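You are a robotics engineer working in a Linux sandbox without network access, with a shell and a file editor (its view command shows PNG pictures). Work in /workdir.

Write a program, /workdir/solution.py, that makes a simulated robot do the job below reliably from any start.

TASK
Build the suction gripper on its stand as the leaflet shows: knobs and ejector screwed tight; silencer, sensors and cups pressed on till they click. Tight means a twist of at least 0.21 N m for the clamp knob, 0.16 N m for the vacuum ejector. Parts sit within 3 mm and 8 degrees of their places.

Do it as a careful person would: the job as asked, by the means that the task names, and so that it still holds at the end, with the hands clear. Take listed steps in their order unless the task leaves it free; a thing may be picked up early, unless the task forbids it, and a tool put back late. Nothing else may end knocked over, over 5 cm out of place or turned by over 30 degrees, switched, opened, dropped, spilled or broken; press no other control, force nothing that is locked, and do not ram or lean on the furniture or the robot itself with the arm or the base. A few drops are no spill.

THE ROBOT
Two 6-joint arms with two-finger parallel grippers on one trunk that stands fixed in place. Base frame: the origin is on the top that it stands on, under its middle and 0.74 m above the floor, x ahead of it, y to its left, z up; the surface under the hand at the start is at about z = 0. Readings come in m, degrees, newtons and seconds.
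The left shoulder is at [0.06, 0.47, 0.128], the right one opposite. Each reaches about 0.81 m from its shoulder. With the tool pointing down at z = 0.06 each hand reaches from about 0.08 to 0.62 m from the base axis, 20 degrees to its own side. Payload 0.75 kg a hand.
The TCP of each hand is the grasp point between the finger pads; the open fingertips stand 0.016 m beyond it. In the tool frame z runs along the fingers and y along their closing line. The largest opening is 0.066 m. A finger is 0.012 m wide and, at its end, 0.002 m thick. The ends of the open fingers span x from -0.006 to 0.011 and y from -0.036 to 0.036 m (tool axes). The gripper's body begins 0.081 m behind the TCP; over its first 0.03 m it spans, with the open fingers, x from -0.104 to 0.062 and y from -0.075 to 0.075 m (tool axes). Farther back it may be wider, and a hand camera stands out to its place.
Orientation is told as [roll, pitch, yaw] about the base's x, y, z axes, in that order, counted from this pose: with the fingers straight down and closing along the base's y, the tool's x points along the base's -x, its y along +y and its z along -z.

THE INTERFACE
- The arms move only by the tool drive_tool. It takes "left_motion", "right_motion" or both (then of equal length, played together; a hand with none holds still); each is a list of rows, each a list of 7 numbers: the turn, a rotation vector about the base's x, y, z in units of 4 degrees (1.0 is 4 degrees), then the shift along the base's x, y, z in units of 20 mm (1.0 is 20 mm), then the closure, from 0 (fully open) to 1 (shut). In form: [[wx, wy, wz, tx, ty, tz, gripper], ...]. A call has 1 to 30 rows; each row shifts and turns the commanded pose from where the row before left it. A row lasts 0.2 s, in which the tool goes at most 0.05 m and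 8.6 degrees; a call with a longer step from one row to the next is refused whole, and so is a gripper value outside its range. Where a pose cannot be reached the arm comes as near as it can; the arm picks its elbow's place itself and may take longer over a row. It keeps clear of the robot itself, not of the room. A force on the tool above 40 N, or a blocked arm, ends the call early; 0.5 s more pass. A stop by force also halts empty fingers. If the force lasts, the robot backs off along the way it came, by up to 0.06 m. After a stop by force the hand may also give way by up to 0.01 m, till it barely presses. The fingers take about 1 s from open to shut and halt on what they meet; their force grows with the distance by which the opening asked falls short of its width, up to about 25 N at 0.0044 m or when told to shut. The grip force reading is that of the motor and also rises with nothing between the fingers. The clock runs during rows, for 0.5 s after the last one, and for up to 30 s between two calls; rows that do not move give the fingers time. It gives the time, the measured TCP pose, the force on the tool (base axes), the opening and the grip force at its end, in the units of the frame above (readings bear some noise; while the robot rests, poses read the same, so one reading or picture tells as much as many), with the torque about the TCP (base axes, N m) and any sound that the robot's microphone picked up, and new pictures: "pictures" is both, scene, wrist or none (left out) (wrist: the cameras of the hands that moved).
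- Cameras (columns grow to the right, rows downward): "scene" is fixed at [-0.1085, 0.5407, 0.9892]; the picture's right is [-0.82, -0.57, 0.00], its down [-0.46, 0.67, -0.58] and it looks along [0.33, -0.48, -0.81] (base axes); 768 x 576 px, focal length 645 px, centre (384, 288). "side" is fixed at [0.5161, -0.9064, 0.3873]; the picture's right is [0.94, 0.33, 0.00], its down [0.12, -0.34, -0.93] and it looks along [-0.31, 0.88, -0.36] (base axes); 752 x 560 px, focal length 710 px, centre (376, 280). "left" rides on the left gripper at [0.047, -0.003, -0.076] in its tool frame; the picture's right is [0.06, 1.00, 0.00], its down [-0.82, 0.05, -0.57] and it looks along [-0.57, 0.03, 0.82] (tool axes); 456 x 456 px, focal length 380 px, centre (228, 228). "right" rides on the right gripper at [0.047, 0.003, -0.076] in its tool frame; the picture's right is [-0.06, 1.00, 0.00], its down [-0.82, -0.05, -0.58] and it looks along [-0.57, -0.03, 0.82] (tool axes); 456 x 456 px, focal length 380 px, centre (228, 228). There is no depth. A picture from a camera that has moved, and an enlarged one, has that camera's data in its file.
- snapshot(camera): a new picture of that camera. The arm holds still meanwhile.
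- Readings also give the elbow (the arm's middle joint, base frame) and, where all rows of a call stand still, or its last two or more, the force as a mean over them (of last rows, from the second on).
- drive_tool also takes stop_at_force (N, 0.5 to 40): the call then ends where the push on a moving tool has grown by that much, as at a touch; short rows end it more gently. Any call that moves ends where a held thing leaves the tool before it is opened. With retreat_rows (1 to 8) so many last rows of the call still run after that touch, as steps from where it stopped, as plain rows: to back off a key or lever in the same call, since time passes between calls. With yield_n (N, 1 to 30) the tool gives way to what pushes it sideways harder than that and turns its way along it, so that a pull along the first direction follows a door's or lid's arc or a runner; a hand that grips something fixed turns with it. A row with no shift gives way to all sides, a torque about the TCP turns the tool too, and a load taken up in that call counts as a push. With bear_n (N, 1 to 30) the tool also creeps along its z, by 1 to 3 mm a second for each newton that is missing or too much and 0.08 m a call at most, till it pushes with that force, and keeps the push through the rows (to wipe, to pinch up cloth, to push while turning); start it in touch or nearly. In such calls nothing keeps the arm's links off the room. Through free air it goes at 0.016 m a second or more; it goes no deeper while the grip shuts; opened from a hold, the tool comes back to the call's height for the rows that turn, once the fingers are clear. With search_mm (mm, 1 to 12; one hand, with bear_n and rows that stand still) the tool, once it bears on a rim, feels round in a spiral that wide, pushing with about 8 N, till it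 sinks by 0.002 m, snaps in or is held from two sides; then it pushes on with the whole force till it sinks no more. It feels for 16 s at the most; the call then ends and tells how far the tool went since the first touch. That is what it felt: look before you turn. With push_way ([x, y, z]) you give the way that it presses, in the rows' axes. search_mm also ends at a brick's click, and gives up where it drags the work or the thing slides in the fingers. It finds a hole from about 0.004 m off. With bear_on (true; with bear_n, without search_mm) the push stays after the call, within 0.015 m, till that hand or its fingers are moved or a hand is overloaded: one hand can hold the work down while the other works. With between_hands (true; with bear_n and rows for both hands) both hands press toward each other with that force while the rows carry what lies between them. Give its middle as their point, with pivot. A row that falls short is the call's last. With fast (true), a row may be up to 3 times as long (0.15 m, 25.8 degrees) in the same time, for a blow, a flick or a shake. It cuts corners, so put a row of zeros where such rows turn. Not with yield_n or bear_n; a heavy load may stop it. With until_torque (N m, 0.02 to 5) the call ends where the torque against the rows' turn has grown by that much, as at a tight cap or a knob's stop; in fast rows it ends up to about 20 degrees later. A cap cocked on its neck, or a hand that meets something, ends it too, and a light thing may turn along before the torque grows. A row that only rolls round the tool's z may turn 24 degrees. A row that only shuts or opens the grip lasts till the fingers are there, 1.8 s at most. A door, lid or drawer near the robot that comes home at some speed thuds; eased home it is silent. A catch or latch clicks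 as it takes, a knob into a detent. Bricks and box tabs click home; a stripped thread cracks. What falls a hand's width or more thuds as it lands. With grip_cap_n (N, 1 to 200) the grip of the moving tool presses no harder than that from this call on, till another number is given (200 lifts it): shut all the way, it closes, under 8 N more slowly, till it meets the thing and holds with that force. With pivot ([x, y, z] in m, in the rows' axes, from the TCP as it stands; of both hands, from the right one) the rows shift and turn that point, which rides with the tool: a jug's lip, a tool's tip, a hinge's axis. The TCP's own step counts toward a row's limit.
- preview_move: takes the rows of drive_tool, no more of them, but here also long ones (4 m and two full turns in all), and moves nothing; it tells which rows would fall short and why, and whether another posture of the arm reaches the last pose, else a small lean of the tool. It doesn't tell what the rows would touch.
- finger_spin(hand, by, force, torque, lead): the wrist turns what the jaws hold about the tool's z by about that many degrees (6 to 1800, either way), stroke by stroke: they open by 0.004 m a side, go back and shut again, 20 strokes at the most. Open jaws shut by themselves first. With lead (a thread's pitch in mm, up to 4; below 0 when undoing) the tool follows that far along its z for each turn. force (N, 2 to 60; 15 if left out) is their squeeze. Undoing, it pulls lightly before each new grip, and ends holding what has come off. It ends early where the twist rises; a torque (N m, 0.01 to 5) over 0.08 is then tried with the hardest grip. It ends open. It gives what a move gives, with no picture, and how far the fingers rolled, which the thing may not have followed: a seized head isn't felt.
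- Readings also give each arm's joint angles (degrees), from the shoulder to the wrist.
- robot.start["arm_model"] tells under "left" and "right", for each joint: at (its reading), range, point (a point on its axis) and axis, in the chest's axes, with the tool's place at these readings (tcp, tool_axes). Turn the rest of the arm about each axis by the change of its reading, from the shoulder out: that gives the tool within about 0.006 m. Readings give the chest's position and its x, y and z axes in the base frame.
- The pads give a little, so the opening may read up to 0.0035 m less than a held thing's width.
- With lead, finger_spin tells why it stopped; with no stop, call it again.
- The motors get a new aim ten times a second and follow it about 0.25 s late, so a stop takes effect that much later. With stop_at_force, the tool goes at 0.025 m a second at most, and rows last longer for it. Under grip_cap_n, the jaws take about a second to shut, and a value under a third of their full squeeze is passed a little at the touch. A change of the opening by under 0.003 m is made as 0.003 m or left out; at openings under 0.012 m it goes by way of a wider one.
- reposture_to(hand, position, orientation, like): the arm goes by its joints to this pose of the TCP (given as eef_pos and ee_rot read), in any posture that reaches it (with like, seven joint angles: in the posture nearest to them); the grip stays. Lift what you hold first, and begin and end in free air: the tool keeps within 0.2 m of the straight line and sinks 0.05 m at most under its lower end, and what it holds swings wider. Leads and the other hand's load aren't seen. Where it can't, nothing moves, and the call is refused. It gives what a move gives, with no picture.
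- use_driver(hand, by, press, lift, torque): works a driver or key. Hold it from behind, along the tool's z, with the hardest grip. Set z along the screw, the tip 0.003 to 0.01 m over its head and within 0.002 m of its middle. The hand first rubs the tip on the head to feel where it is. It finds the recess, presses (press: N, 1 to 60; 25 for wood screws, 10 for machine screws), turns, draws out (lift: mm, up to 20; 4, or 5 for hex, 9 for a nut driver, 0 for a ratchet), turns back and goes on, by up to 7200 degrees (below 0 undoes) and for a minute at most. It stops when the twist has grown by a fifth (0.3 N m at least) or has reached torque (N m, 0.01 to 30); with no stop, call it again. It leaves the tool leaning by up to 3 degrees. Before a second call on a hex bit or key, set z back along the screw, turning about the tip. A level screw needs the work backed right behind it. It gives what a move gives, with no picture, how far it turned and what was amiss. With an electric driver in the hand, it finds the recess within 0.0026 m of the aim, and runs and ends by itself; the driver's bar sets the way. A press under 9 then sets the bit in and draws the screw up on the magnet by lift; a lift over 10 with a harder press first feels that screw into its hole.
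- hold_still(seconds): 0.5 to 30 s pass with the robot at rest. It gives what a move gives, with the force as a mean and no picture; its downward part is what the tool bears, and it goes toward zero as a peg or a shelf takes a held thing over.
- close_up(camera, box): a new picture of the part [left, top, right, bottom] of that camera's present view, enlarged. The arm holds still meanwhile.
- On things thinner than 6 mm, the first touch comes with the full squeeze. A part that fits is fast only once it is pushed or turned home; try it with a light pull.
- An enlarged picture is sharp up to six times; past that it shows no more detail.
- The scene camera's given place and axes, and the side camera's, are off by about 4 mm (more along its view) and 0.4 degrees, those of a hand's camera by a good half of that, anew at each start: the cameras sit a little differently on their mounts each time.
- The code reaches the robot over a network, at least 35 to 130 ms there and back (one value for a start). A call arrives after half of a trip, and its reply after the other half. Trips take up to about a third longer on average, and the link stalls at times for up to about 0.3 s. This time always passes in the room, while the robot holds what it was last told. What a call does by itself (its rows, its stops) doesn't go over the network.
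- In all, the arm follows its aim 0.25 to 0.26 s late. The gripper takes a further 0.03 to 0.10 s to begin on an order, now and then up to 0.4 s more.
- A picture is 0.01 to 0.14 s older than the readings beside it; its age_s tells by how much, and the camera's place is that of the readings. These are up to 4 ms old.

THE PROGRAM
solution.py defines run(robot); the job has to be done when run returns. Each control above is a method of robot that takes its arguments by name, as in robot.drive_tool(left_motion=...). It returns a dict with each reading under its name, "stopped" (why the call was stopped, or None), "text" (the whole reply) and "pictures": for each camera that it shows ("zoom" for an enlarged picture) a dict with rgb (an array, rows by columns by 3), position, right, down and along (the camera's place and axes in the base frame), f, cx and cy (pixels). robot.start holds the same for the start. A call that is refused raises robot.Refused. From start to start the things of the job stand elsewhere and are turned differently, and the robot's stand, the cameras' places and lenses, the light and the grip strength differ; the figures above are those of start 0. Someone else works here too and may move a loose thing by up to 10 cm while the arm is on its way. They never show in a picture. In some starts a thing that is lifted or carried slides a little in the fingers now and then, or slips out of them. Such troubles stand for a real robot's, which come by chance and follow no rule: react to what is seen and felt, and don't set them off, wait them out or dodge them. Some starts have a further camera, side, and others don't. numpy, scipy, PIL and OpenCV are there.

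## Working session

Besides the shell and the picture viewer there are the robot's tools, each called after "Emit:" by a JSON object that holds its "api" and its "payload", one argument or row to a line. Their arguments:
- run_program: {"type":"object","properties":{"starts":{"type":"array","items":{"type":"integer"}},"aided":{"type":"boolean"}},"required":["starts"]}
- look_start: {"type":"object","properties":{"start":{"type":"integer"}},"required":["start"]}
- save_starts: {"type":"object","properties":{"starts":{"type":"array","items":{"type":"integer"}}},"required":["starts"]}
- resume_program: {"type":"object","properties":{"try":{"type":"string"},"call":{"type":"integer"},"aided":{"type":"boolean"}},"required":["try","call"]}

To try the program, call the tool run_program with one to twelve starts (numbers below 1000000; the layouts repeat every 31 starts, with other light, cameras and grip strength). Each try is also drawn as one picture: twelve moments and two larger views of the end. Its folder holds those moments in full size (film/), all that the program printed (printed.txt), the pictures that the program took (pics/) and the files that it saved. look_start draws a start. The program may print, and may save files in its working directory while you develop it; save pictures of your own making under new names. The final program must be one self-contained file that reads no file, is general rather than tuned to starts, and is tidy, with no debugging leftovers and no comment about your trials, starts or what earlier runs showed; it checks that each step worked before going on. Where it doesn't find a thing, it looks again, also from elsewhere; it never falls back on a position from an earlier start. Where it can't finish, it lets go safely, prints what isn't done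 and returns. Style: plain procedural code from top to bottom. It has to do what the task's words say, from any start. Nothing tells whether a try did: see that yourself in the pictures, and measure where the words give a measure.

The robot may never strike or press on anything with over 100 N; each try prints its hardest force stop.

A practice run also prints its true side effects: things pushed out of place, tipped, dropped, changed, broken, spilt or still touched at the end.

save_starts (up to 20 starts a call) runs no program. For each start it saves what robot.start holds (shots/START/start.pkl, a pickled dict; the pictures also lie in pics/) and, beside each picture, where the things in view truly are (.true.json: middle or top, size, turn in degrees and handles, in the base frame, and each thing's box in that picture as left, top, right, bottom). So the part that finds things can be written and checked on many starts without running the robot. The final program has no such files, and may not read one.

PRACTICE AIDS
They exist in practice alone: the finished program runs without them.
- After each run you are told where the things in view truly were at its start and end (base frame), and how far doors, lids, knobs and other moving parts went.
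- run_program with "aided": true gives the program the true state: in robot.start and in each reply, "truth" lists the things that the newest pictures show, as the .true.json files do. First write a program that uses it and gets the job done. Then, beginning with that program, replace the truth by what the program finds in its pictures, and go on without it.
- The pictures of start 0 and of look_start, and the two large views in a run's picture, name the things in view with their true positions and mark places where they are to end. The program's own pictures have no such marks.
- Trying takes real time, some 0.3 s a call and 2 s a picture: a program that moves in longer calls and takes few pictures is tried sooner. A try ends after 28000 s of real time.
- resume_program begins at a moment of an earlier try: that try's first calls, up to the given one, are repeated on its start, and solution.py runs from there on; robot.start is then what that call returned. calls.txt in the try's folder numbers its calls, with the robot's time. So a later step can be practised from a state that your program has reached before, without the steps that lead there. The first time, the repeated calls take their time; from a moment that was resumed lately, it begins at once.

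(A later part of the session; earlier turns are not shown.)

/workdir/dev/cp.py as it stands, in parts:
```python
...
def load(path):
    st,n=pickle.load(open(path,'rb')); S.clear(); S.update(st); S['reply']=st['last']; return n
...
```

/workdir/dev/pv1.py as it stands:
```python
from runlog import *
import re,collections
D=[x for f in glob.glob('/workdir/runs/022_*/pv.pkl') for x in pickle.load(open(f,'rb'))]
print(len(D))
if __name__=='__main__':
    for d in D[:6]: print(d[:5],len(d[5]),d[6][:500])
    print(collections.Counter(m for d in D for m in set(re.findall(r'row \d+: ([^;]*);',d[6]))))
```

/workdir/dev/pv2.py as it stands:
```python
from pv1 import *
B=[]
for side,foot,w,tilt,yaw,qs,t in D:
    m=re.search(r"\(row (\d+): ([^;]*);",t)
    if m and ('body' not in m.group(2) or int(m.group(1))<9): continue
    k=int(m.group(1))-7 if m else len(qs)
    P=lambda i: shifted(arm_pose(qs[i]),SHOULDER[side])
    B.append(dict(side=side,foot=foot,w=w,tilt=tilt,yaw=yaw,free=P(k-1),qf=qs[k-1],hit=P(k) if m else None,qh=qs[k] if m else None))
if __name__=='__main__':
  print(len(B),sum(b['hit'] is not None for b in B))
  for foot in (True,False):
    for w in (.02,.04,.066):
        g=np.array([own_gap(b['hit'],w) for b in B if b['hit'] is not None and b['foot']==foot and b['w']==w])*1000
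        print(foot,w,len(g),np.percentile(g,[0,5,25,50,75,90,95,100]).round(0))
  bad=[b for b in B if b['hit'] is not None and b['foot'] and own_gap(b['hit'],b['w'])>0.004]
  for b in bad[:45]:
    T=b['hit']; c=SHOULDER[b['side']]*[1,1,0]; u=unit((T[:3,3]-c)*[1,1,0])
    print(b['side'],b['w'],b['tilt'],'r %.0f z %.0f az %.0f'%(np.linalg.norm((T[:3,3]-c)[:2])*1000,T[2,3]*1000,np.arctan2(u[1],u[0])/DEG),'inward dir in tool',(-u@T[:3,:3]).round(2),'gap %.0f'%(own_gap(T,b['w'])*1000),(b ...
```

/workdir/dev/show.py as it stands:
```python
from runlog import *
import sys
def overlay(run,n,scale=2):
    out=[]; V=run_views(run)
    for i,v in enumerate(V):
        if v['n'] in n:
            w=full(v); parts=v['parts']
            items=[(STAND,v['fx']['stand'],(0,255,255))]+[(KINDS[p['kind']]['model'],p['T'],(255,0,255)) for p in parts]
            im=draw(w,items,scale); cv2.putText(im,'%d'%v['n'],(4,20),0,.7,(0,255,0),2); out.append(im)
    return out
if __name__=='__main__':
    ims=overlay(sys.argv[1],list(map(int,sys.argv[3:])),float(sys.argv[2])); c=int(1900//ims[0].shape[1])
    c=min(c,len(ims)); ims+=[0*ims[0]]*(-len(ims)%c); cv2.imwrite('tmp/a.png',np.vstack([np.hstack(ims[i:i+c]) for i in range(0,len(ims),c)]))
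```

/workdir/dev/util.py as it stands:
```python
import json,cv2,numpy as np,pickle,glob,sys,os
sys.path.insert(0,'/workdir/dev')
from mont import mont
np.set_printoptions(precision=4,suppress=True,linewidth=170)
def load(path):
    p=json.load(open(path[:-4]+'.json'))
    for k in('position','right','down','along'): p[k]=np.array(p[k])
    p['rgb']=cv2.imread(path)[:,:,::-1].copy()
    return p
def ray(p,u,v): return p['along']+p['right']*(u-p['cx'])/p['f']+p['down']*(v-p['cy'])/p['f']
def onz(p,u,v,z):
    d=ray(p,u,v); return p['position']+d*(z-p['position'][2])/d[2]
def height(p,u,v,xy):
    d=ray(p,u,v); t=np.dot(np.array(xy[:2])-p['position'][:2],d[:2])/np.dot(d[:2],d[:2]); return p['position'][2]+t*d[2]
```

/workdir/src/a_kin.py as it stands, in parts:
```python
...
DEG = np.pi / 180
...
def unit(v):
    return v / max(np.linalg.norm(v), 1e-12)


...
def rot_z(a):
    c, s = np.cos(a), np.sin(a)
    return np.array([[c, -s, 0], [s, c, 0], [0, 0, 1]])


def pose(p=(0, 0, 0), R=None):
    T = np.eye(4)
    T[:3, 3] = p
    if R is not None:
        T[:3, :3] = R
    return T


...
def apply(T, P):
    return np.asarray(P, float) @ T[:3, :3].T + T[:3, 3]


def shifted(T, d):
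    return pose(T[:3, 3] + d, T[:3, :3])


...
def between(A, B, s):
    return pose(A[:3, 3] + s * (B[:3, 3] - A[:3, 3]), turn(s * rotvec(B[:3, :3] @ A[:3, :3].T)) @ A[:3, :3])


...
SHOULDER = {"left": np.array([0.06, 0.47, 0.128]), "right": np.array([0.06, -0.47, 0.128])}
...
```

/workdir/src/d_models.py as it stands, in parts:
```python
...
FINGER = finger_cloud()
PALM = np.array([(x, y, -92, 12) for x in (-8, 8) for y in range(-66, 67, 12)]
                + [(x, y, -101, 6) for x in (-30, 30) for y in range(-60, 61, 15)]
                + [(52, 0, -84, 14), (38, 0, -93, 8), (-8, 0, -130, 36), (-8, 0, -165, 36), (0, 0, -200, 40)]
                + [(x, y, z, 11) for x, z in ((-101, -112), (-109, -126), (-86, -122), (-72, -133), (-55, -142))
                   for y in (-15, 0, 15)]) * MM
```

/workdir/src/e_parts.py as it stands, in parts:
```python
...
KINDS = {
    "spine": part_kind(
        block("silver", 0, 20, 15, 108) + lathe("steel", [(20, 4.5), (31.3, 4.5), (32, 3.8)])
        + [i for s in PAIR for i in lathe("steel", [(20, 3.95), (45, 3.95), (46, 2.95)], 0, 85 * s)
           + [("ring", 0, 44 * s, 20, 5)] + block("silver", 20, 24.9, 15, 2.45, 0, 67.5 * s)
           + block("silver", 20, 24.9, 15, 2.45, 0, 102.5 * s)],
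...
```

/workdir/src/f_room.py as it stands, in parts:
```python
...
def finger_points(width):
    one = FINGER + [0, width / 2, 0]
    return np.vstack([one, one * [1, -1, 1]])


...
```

View /workdir/tmp/a.png

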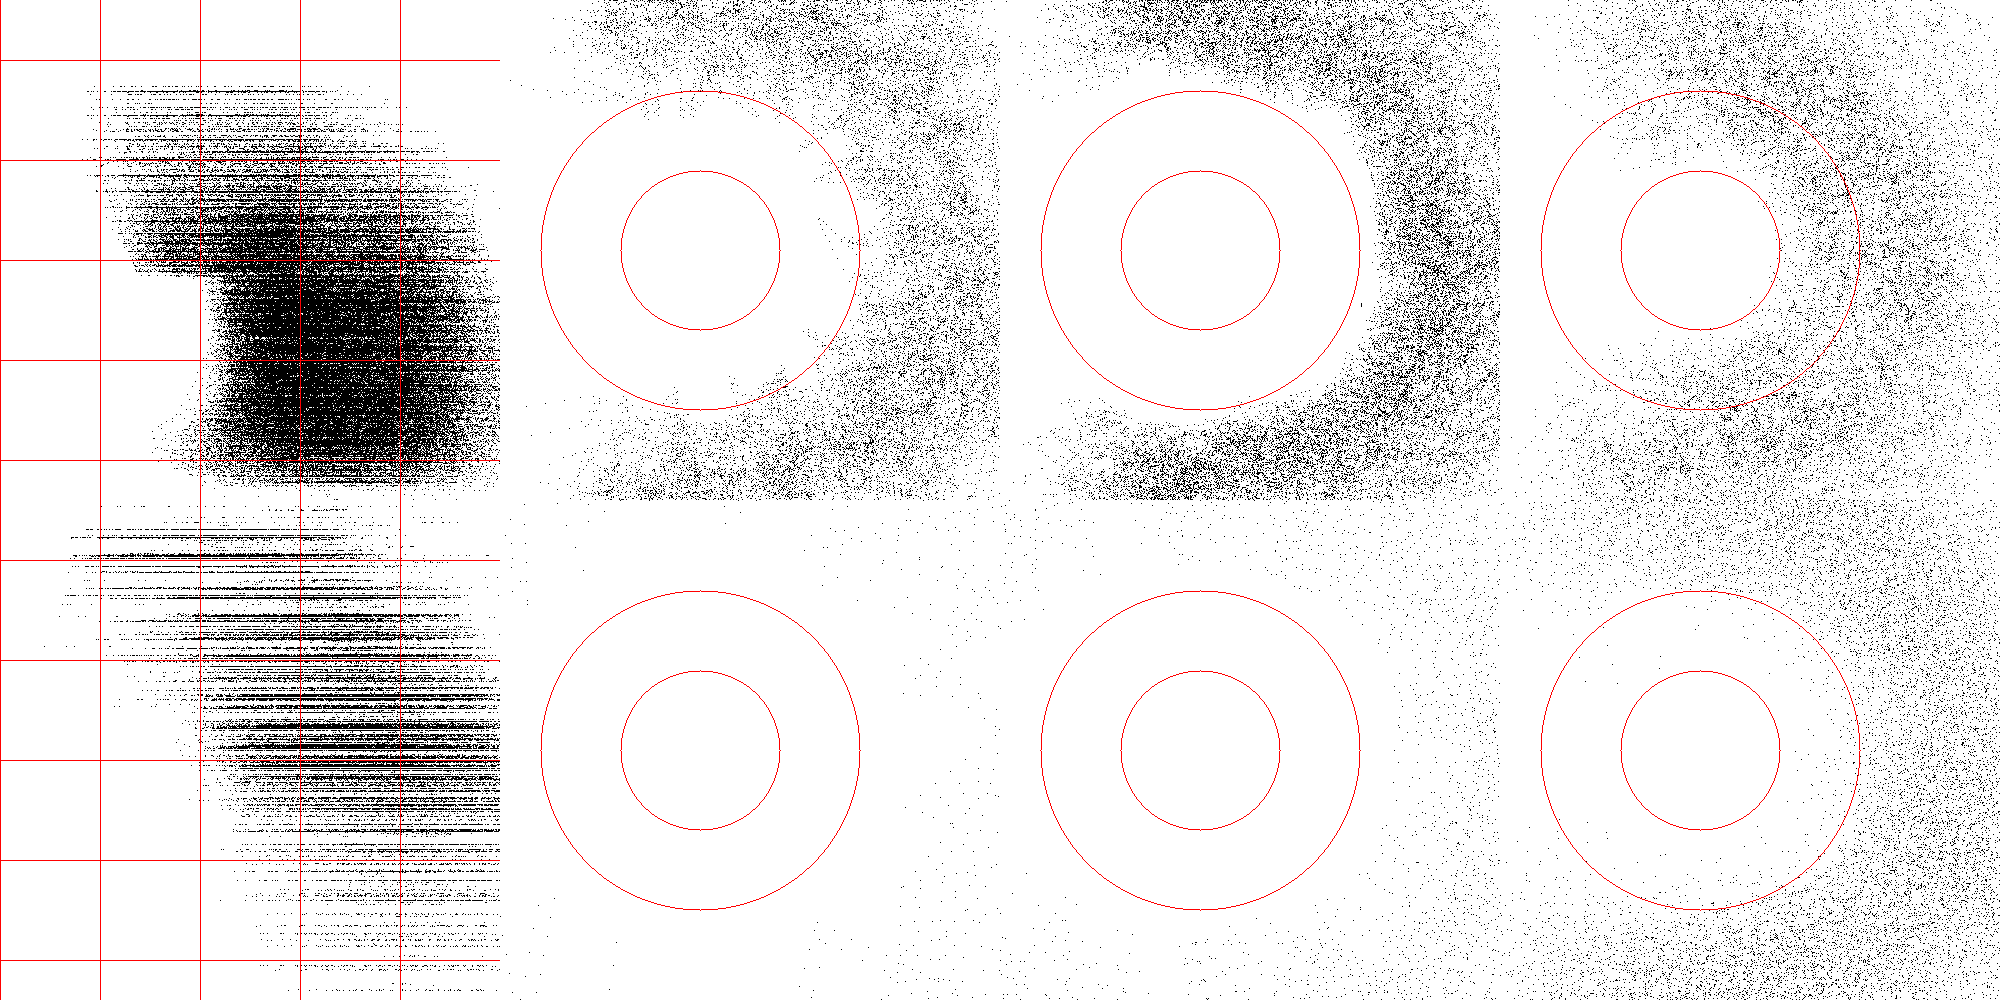

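```bash
cd /workdir/dev; cat > pv6.py <<'E'
from pv2 import *
from scipy.optimize import least_squares
F=[b for b in B if b['foot']]
M=np.array([shifted(between(b['free'],b['hit'],.5) if b['hit'] is not None else b['free'],-SHOULDER[b['side']]*[1,1,0]) for b in F]); M[:,:3,3]*=1000
hit=np.array([b['hit'] is not None for b in F]); W=np.array([b['w'] for b in F])*500
NO=7
def gaps(p):
    balls=p[NO:].reshape(-1,4); out=[]
    R,Z0,Z1,R2,Z2,cx,k=p[:NO]
    C=np.zeros((len(balls),2,len(W),3)); C[...,0]=balls[:,0,None,None]; C[...,2]=balls[:,2,None,None]
    y=balls[:,1,None]+np.where(np.arange(len(balls))[:,None]<NF,k*W+(1-k)*33,0); C[:,0,:,1]=y; C[:,1,:,1]=-y
    P=np.einsum('nij,bsnj->bsni',M[:,:3,:3],C)+M[:,:3,3]; rho=np.hypot(P[...,0]-cx,P[...,1]); g=[]
    for a,b in ((rho-R,np.maximum(P[...,2]-Z1,Z0-P[...,2])),(rho-R2,P[...,2]-Z2)):
        g.append(np.hypot(np.maximum(a,0),np.maximum(b,0))+np.minimum(np.maximum(a,b),0)-balls[:,3,None,None])
    return np.min(g,0).min(1)
def res(p):
    g=gaps(p).min(0); return np.r_[np.where(hit,g,np.minimum(g,0)),0.05*(p-p0)]
NF=8
p0=np.array([108,30,88,50,160,0,1, 4,2,14,3, 10,4,0,5,-6,4,0,5, 16,10,-20,6,-14,10,-20,6, 22,18,-45,8,-22,18,-45,8, 0,20,-65,10,  0,70,-92,14, 52,0,-84,14, -101,10,-115,15, 20,60,-100,10,-20,60,-100,10],float)
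best=None
for k in range(8):
    r=least_squares(res,(p0 if best is None else best.x)+np.random.randn(len(p0))*(3 if k else 0)*(np.arange(len(p0))!=6),loss='soft_l1',f_scale=2,max_nfev=40)
    if best is None or r.cost<best.cost: best=r
    print(round(r.cost),end=' ')
p=best.x; G=gaps(p); g=G.min(0)
print(p[:NO].round(2),np.c_[p[NO:].reshape(-1,4).round(),np.bincount(G.argmin(0)[hit],minlength=len(G))],np.percentile(g[hit],[0,1,5,25,50,75,95,99,100]).round(1))
np.save('/workdir/tmp/pv6.npy',p)
for i in np.argsort(-abs(g*hit))[:10]:
    b=F[i];T=M[i]; u=unit(T[:3,3]*[1,1,0]); print(b['side'],b['w'],b['tilt'],'r %.0f z %.0f az %.0f'%(np.linalg.norm(T[:2,3]),T[2,3],np.arctan2(u[1],u[0])/DEG),(-u@T[:3,:3]).round(2),'gap %.0f'%g[i],(b['qf']/DEG).round())
E
time python3 pv6.py
```

```text
2000
5838 5819 5758 5683 5764 5622 5450 5176 [133.84   9.94 116.41  60.87 157.63   1.66   0.03] [[  -3.   -2.  -31.   -6.  167.]
 [   1.   -6.    6.  -12.  267.]
 [  -0.   -5.    6.  -15.    0.]
 [  30.   31.    8.  -54.    0.]
 [ -44.   45.   -9.  -48.   84.]
 [  17.   18.  -43.  -13.  357.]
 [ -36.   68.  -43.  -48.   91.]
 [ -24.   15.  -57.  -19.   86.]
 [ -20.   81.  -84.  -27.   88.]
 [  45.   -0.  -94.   -9.   42.]
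 [-135.   37.  -99.  -33.   62.]
 [  13.   72.  -92.  -19.  134.]
 [ -33.   24. -107.   -5.   13.]] [-14.6 -10.   -6.8  -2.   -0.    2.1   7.1  10.2  20.9]
right 0.02 -60 r 196 z 110 az 109 [-0.19  0.92 -0.33] gap 21 [159. -10. 148. -50.  84. -36.]
left 0.02 45 r 154 z 110 az -13 [ 0.55  0.62 -0.55] gap 19 [ -75.  -45.  161.   45.   79. -116.]
left 0.066 45 r 154 z 110 az 53 [ 0.54  0.64 -0.54] gap 18 [  -9.  -44.  161.   45.   79. -117.]
right 0.02 -60 r 184 z 110 az -107 [-0.17 -0.94 -0.3 ] gap 15 [-159.  -10.  148.   48.   86.   35.]
right 0.02 45 r 118 z 60 az -60 [-0.66  0.37  0.66] gap -15 [ -72.    0.  139.    7.   86. -173.]
left 0.066 -15 r 142 z 40 az -92 [0.67 0.72 0.18] gap -14 [-80. -19. 150. -10.  61. -29.]
right 0.066 60 r 124 z 40 az 62 [-0.43 -0.5   0.75] gap -14 [ 80.  16. 134. -11.  89. 174.]
left 0.04 -15 r 136 z 5 az 55 [0.77 0.61 0.21] gap -13 [ 65. -12. 154.  -9.  52. -21.]
right 0.04 -15 r 154 z 80 az -106 [-0.94  0.21 -0.25] gap 13 [-100.  -46.  157.   -6.   55. -159.]
right 0.04 -15 r 196 z 5 az 37 [-0.74 -0.65 -0.2 ] gap -12 [ 25. -16. 157.  23.  31. 109.]
real	2m33.082s
user	2m38.438s
sys	0m18.712s
```

```bash
cd /workdir/dev; grep -l "0.066 0.066" ../runs/01*/notes.txt | head -1 | xargs cat | cut -c1-150; cat > ft1.py <<'E'
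from runlog import *
for l in range(31):
    f=glob.glob('/workdir/shots/%d/pics/*scene*.true.json'%l)+glob.glob('/workdir/shots/%d/pics/*side*.true.json'%l); seen=set()
    for g in f:
      J=json.load(open(g)); J=J if isinstance(J,list) else J.get('things',J)
      for t in J:
        p=np.array(t.get('middle',t.get('top'))); key=tuple(p.round(3))
        if key in seen: continue
        seen.add(key)
        nm=t['name']; yaw=t.get('turn',t.get('turn_deg',0))*DEG
        for c in [SHOULDER['left'],SHOULDER['right']]:
            r=np.linalg.norm((p-c)[:2]); rm=r
            if 'spine' in nm or 'cross' in nm:
                K=KINDS['spine' if 'spine' in nm else 'cross arm']; P=apply(pose((p[0],p[1],0),rot_z(yaw)),K['skin']); rm=np.linalg.norm((P-c)[:,:2],axis=1).min()
            if r<.19 or rm<.125: print(l,nm,p.round(3),'r %.0f min %.0f'%(r*1000,rm*1000),round(yaw/DEG))
E
python3 -c "
import json,glob;J=json.load(open(glob.glob('/workdir/shots/17/pics/*scene*.true.json')[0]));print(str(J)[:500])"; python3 ft1.py
```

```text
   2    2.4 0.066 0.066 90 0.15 ow 7 (row 7: the arm would meet the robot's body; short by 0.085 m and 0.0 degre
   2    2.4 0.066 0.066 90 0.165 ow 7 (row 7: the arm would meet the robot's body; short by 0.051 m and 0.0 degre
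   2    2.4 0.066 0.066 -90 0.165 ow 7 (row 7: the arm would meet the robot's body; short by 0.05 m and 0.0 degree
   2    2.4 0.066 0.066 0 0.13 ow 7 (row 7: the arm would meet the robot's body; short by 0.044 m and 0.0 degre
   2    2.4 0.066 0.02 90 0.15 ow 7 (row 7: the arm would meet the robot's body; short by 0.085 m and 0.0 degre
   2    2.4 0.066 0.02 90 0.165 ow 7 (row 7: the arm would meet the robot's body; short by 0.051 m and 0.0 degre
   2    2.4 0.066 0.02 -90 0.165 ow 7 (row 7: the arm would meet the robot's body; short by 0.05 m and 0.0 degree
   2    2.4 0.066 0.02 0 0.13 ow 7 (row 7: the arm would meet the robot's body; short by 0.044 m and 0.0 degre
   3    4.3 0.02 0.066 90 0.15 ow 7 (row 7: the arm would meet the robot's body; short by 0.008 m and 0.0 degre
   3    4.3 0.02 0.066 90 0.165 ow 7 (row 7: the arm would meet the robot's body; short by 0.008 m and 0.0 degre
   3    4.3 0.02 0.066 -90 0.165 ow 7 (row 7: the arm would meet the robot's body; short by 0.008 m and 0.0 degre
   3    4.3 0.02 0.066 0 0.13 ow 7 (row 7: the arm would meet the robot's body; short by 0.047 m and 0.0 degre
   3    4.3 0.02 0.02 90 0.15 ow 7 (row 7: the arm would meet the robot's body; short by 0.008 m and 0.0 degre
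   3    4.3 0.02 0.02 90 0.165 ow 7 (row 7: the arm would meet the robot's body; short by 0.008 m and 0.0 degre
   3    4.3 0.02 0.02 -90 0.165 ow 7 (row 7: the arm would meet the robot's body; short by 0.008 m and 0.0 degre
   3    4.3 0.02 0.02 0 0.13 ow 7 (row 7: the arm would meet the robot's body; short by 0.047 m and 0.0 degre
{'time_s': 0.0, 'things': [{'name': 'tool spine', 'centre': [0.203, 0.48, 0.023], 'size': [0.216, 0.03, 0.046], 'yaw': -117.0, 'tilt': 0, 'foot_top_z': [0.0, 0.046], 'box': [221, 152, 243, 219]}, {'name': 'cross arm', 'centre': [0.45, 0.337, 0.025], 'size': [0.026, 0.146, 0.051], 'yaw': 83.0, 'tilt': 0, 'foot_top_z': [0.0, 0.051], 'box': [321, 148, 372, 187]}, {'name': 'stem spring', 'centre': [0.132, -0.332, 0.008], 'size': [0.018, 0.017, 0.026], 'yaw': 27.0, 'tilt': 90, 'foot_top_z': [-0.003, Traceback (most recent call last):
  File "/workdir/dev/ft1.py", line 7, in <module>
    p=np.array(t.get('middle',t.get('top'))); key=tuple(p.round(3))
                                                        ~~~~~~~^^^
TypeError: unsupported operand type(s) for *: 'NoneType' and 'float'
```

```bash
cd /workdir/dev; sed -i "s/J if isinstance(J,list) else J.get('things',J)/J['things']/; s/t.get('middle',t.get('top'))/t['centre']/; s/t.get('turn',t.get('turn_deg',0))\*DEG/t['yaw']*DEG+np.pi\/2/" ft1.py; python3 ft1.py; cat > pv7.py <<'E'
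from pv2 import *
F=[b for b in B if b['foot'] and b['hit'] is not None]
P=[];Rr=np.r_[np.zeros(2*len(FINGER)),PALM[:,3]]*1000
for b in F:
    X=(apply(between(b['free'],b['hit'],.5),np.vstack([finger_points(.066),PALM[:,:3]]))-SHOULDER[b['side']]*[1,1,0])*1000
    P.append(np.c_[np.hypot(X[:,0],X[:,1]),X[:,2]])
P=np.array(P)
def g(R,Z):
    a,b=P[...,0]-R,P[...,1]-Z
    return (np.hypot(np.maximum(a,0),np.maximum(b,0))+np.minimum(np.maximum(a,b),0)-Rr).min(1)
for R in (108,112,116):
  for Z in (85,92,98):
    for R2,Z2 in ((0,0),(55,160),(66,160),(66,200)):
        x=np.minimum(g(R,Z),g(R2,Z2)); print(R,Z,R2,Z2,np.percentile(x,[5,25,50,75,90,95,99]).round(1))
E
python3 pv7.py
```

```text
0 cross arm [0.234 0.439 0.025] r 177 min 117 208
0 suction cup [ 0.126 -0.357  0.012] r 131 min 131 51
0 vacuum ejector [ 0.232 -0.436  0.014] r 175 min 175 -35
2 stem spring [ 0.191 -0.465  0.013] r 131 min 131 59
3 cross arm [0.179 0.358 0.025] r 163 min 130 256
4 suction cup [ 0.157 -0.342  0.012] r 161 min 161 19
5 suction cup [ 0.186 -0.437  0.012] r 130 min 130 33
8 tool spine [0.167 0.331 0.023] r 175 min 84 247
8 stem spring [ 0.183 -0.338  0.013] r 180 min 180 221
9 tool spine [0.123 0.304 0.023] r 178 min 144 137
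9 stem spring [ 0.177 -0.401  0.013] r 136 min 136 67
9 pan sensor [ 0.118 -0.325  0.008] r 156 min 156 -8
11 suction cup [ 0.179 -0.381  0.012] r 149 min 149 189
12 tool spine [0.123 0.277 0.023] r 203 min 110 48
12 stem spring [ 0.177 -0.457  0.013] r 118 min 118 220
12 stem spring [ 0.166 -0.392  0.013] r 132 min 132 236
12 suction cup [ 0.165 -0.339  0.012] r 168 min 168 188
13 tool spine [0.226 0.475 0.023] r 166 min 151 181
13 stem spring [ 0.171 -0.394  0.013] r 135 min 135 47
14 tool spine [0.215 0.481 0.023] r 155 min 140 5
16 stem spring [ 0.204 -0.359  0.013] r 182 min 182 -29
17 tool spine [0.203 0.48  0.023] r 143 min 108 -27
17 stem spring [ 0.132 -0.332  0.008] r 156 min 156 117
17 clamp knob [0.133 0.333 0.01 ] r 155 min 155 269
17 pan sensor [ 0.046 -0.297  0.008] r 174 min 174 143
17 suction cup [ 0.148 -0.364  0.012] r 138 min 138 5
18 stem spring [ 0.16  -0.345  0.013] r 160 min 160 225
19 cross arm [0.113 0.294 0.025] r 184 min 110 97
20 cross arm [0.226 0.548 0.025] r 183 min 167 104
23 suction cup [ 0.214 -0.467  0.013] r 154 min 154 68
24 tool spine [0.113 0.317 0.023] r 162 min 119 75
24 suction cup [ 0.196 -0.408  0.012] r 149 min 149 -21
25 stem spring [ 0.191 -0.351  0.013] r 177 min 177 13
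25 suction cup [ 0.143 -0.325  0.012] r 167 min 167 136
25 clamp knob [0.062 0.306 0.01 ] r 164 min 164 -64
26 tool spine [0.2   0.386 0.023] r 163 min 125 0
27 stem spring [ 0.156 -0.329  0.013] r 171 min 171 -53
27 cross arm [0.07  0.32  0.025] r 150 min 137 0
27 clamp knob [0.22 0.47 0.01] r 160 min 160 124
27 pan sensor [ 0.109 -0.306  0.008] r 171 min 171 1
28 suction cup [ 0.204 -0.401  0.012] r 160 min 160 -52
29 tool spine [0.231 0.396 0.023] r 186 min 125 115
29 suction cup [ 0.194 -0.375  0.012] r 164 min 164 -90
29 pan sensor [ 0.214 -0.453  0.008] r 155 min 155 175
30 vacuum ejector [ 0.182 -0.409  0.014] r 136 min 136 114
2000
108 85 0 0 [-7.2 -1.   3.1  7.2 10.1 12.8 24.7]
108 85 55 160 [-12.1  -2.6   1.8   5.6   8.5  10.   13.3]
108 85 66 160 [-17.3  -3.9   1.1   5.4   8.3   9.8  13.2]
108 85 66 200 [-25.3  -4.5   1.    5.3   8.3   9.7  13. ]
108 92 0 0 [-8.5 -2.3  1.5  5.   8.4 10.5 20.2]
108 92 55 160 [-13.6  -3.8   0.1   4.2   7.4   8.6  11.9]
108 92 66 160 [-17.3  -5.2  -0.    4.1   7.4   8.6  11.9]
108 92 66 200 [-25.3  -5.8  -0.2   4.    7.3   8.6  11.8]
108 98 0 0 [-10.   -3.9  -0.2   4.    7.4   8.8  17.5]
108 98 55 160 [-14.3  -5.3  -1.1   3.3   6.7   7.9  10.6]
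108 98 66 160 [-17.4  -6.2  -1.3   3.1   6.7   7.9  10.6]
108 98 66 200 [-25.3  -7.1  -1.6   3.1   6.7   7.9  10.5]
112 85 0 0 [-10.7  -4.6  -0.3   3.9   8.   11.1  21.8]
112 85 55 160 [-14.1  -5.7  -1.5   2.1   5.    7.2  10.1]
112 85 66 160 [-18.2  -6.8  -2.    1.8   4.8   6.6   9.8]
112 85 66 200 [-25.7  -7.6  -2.2   1.7   4.7   6.6   9.6]
112 92 0 0 [-12.   -5.8  -1.6   2.    4.8   7.7  18.8]
112 92 55 160 [-14.5  -6.8  -2.6   0.9   3.7   5.    8.4]
112 92 66 160 [-18.2  -7.9  -3.2   0.6   3.5   4.8   8.1]
112 92 66 200 [-25.7  -8.4  -3.4   0.5   3.5   4.8   7.9]
112 98 0 0 [-13.   -6.8  -3.1   0.5   3.8   5.7  15.1]
112 98 55 160 [-15.5  -7.9  -4.   -0.3   2.9   4.3   7. ]
112 98 66 160 [-19.   -9.   -4.5  -0.4   2.9   4.3   7. ]
112 98 66 200 [-25.7  -9.6  -4.7  -0.4   2.8   4.3   7. ]
116 85 0 0 [-14.3  -7.8  -3.5   0.3   6.6  10.5  21.8]
116 85 55 160 [-16.6  -8.7  -4.6  -0.8   1.8   4.5   9. ]
116 85 66 160 [-19.   -9.9  -5.3  -1.    1.3   3.8   7.2]
116 85 66 200 [-26.2 -10.9  -5.6  -1.1   1.2   3.7   6.6]
116 92 0 0 [-15.2  -9.   -5.1  -1.    2.2   5.5  15.7]
116 92 55 160 [-17.3  -9.7  -5.8  -2.3   0.3   2.    5.3]
116 92 66 160 [-19.  -10.8  -6.4  -2.8   0.    1.2   4.4]
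116 92 66 200 [-26.2 -12.   -6.9  -2.8  -0.    1.1   4.2]
116 98 0 0 [-16.5 -10.1  -6.1  -2.8   0.2   2.6  12.2]
116 98 55 160 [-17.9 -10.8  -6.6  -3.3  -0.6   0.6   3.5]
116 98 66 160 [-19.2 -11.9  -7.5  -3.8  -0.8   0.5   3.5]
116 98 66 200 [-26.2 -12.8  -8.   -3.8  -0.9   0.5   3.5]
```

```bash
cd /workdir; awk '$1>=524 && $1<=575' runs/020_start55/notes.txt | grep -v checkpoint | cut -c1-150; awk '$1>=960 && $1<=978' runs/020_start33/notes.txt | grep -v checkpoint| cut -c1-150; python3 dev/show.py runs/020_start55 1 538 539 545 552 553 557 558 559
```

```text
 529  957.9 grasp miss [0.23, 0.52, 1.74] [-0.7, -1.9, -1.5]
 530  958.9 gripped 14.6 27.8 [0.23, 0.33, 1.53]
 531  960.3 feel sensor agree 0.883 shift [0.07, -0.05, 0.15] turn [-0.0, -0.36, 0.13]
 532  965.2 feel sensor agree 0.845 shift [-0.02, -0.08, 0.02] turn [-0.0, -0.05, 0.19]
 535  968.2 down [-0.85, 0.08, -0.39] [0.6, 0.0, 11.3]
 537  972.0 plan sensor right 60 0.005 3.15 False
 539  975.5 examine sensor [152.6, -79.63, 8.32] 90.018 merit 0.941 agree 0.914 moved [-0.06, -0.13, 0.65]
 540  977.4 closer 0.888 [0.31, 0.27, -0.33] (np.float64(1.0), np.float64(1.0))
 543  980.5 grasp miss [-0.04, -0.08, -0.47] [-1.0, -2.9, 0.1]
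 544  981.7 gripped 14.8 27.9 [-0.29, -1.03, -0.58]
 545  983.8 STOPPED drive_tool stopped in row 4 (right hand): the held thing left the tool; the commanded pose is now the measured one
 545  983.8 TROUBLE the sensor slipped out of the hand
 546  986.6 plan sensor right -52 0.005 3.22 False
 549  996.4 examine sensor [151.44, -76.15, 8.44] 90.024 merit 0.975 agree 0.961 moved [0.65, 0.06, 1.02]
 550  998.4 closer 0.925 [-0.02, -0.29, -0.18] (np.float64(1.0), np.float64(0.8214285714285714))
 556 1004.3 grasp miss [0.49, -0.91, 0.34] [1.7, 2.7, -0.8]
 557 1005.5 gripped 14.8 28.0 [0.03, 0.41, 0.25]
 558 1007.0 feel sensor agree 0.898 shift [0.11, -0.06, -0.07] turn [0.05, -0.2, -0.06]
 559 1009.1 STOPPED drive_tool stopped in row 5 (right hand): the held thing left the tool; the commanded pose is now the measured one
 559 1009.1 TROUBLE the sensor slipped out of the hand
 560 1010.9 plan sensor left 70 0.005 9.85 [0.117, 0.003, 0.008]
 563 1023.8 examine sensor [160.1, -97.52, 8.24] 89.997 merit 0.954 agree 0.934 moved [-1.95, -2.69, 0.7]
 564 1025.7 closer 0.861 [0.17, 0.05, -0.06] (np.float64(1.0), np.float64(1.0))
 571 1032.2 grasp miss [-0.34, 0.02, 1.26] [0.1, -0.8, -1.2]
 572 1033.4 gripped 14.6 28.6 [-0.19, 0.19, 2.07]
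 573 1034.9 feel sensor agree 0.86 shift [-0.07, 0.1, 0.17] turn [-0.05, -0.14, -0.17]
 575 1045.5 feel sensor agree 0.819 shift [0.01, 0.06, 0.07] turn [-0.01, 0.01, -0.05]
 962 1435.0 down [-1.29, -0.78, -0.26] [1.3, -0.9, 5.9]
 964 1438.2 plan sensor right 45 0.005 3.45 False
 967 1447.5 examine sensor [134.83, -77.1, 7.82] 90.197 merit 0.92 agree 0.875 moved [0.14, -0.85, 0.34]
 968 1449.2 closer 0.771 [-0.4, 0.33, -0.19] (np.float64(0.6428571428571429), np.float64(1.0))
 971 1452.0 grasp miss [-0.47, -0.26, -0.68] [-1.6, -4.6, 2.0]
 972 1453.0 gripped 14.9 32.4 [-0.6, -0.75, -0.72]
 973 1454.3 feel sensor agree 0.752 shift [-0.69, -0.12, 0.7] turn [-0.18, -0.01, -0.21]
 974 1456.5 STOPPED drive_tool stopped in row 5 (right hand): the held thing left the tool; the commanded pose is now the measured one
 974 1456.5 TROUBLE the sensor slipped out of the hand
 975 1460.5 plan sensor right 60 0.005 4.98 False
 977 1467.2 examine sensor [82.38, -61.97, 8.07] 90.079 merit 0.939 agree 0.881 moved [0.25, -1.27, 0.6]
 978 1468.9 closer 0.857 [-0.35, 0.67, -0.01] (np.float64(1.0), np.float64(0.8214285714285714))
```

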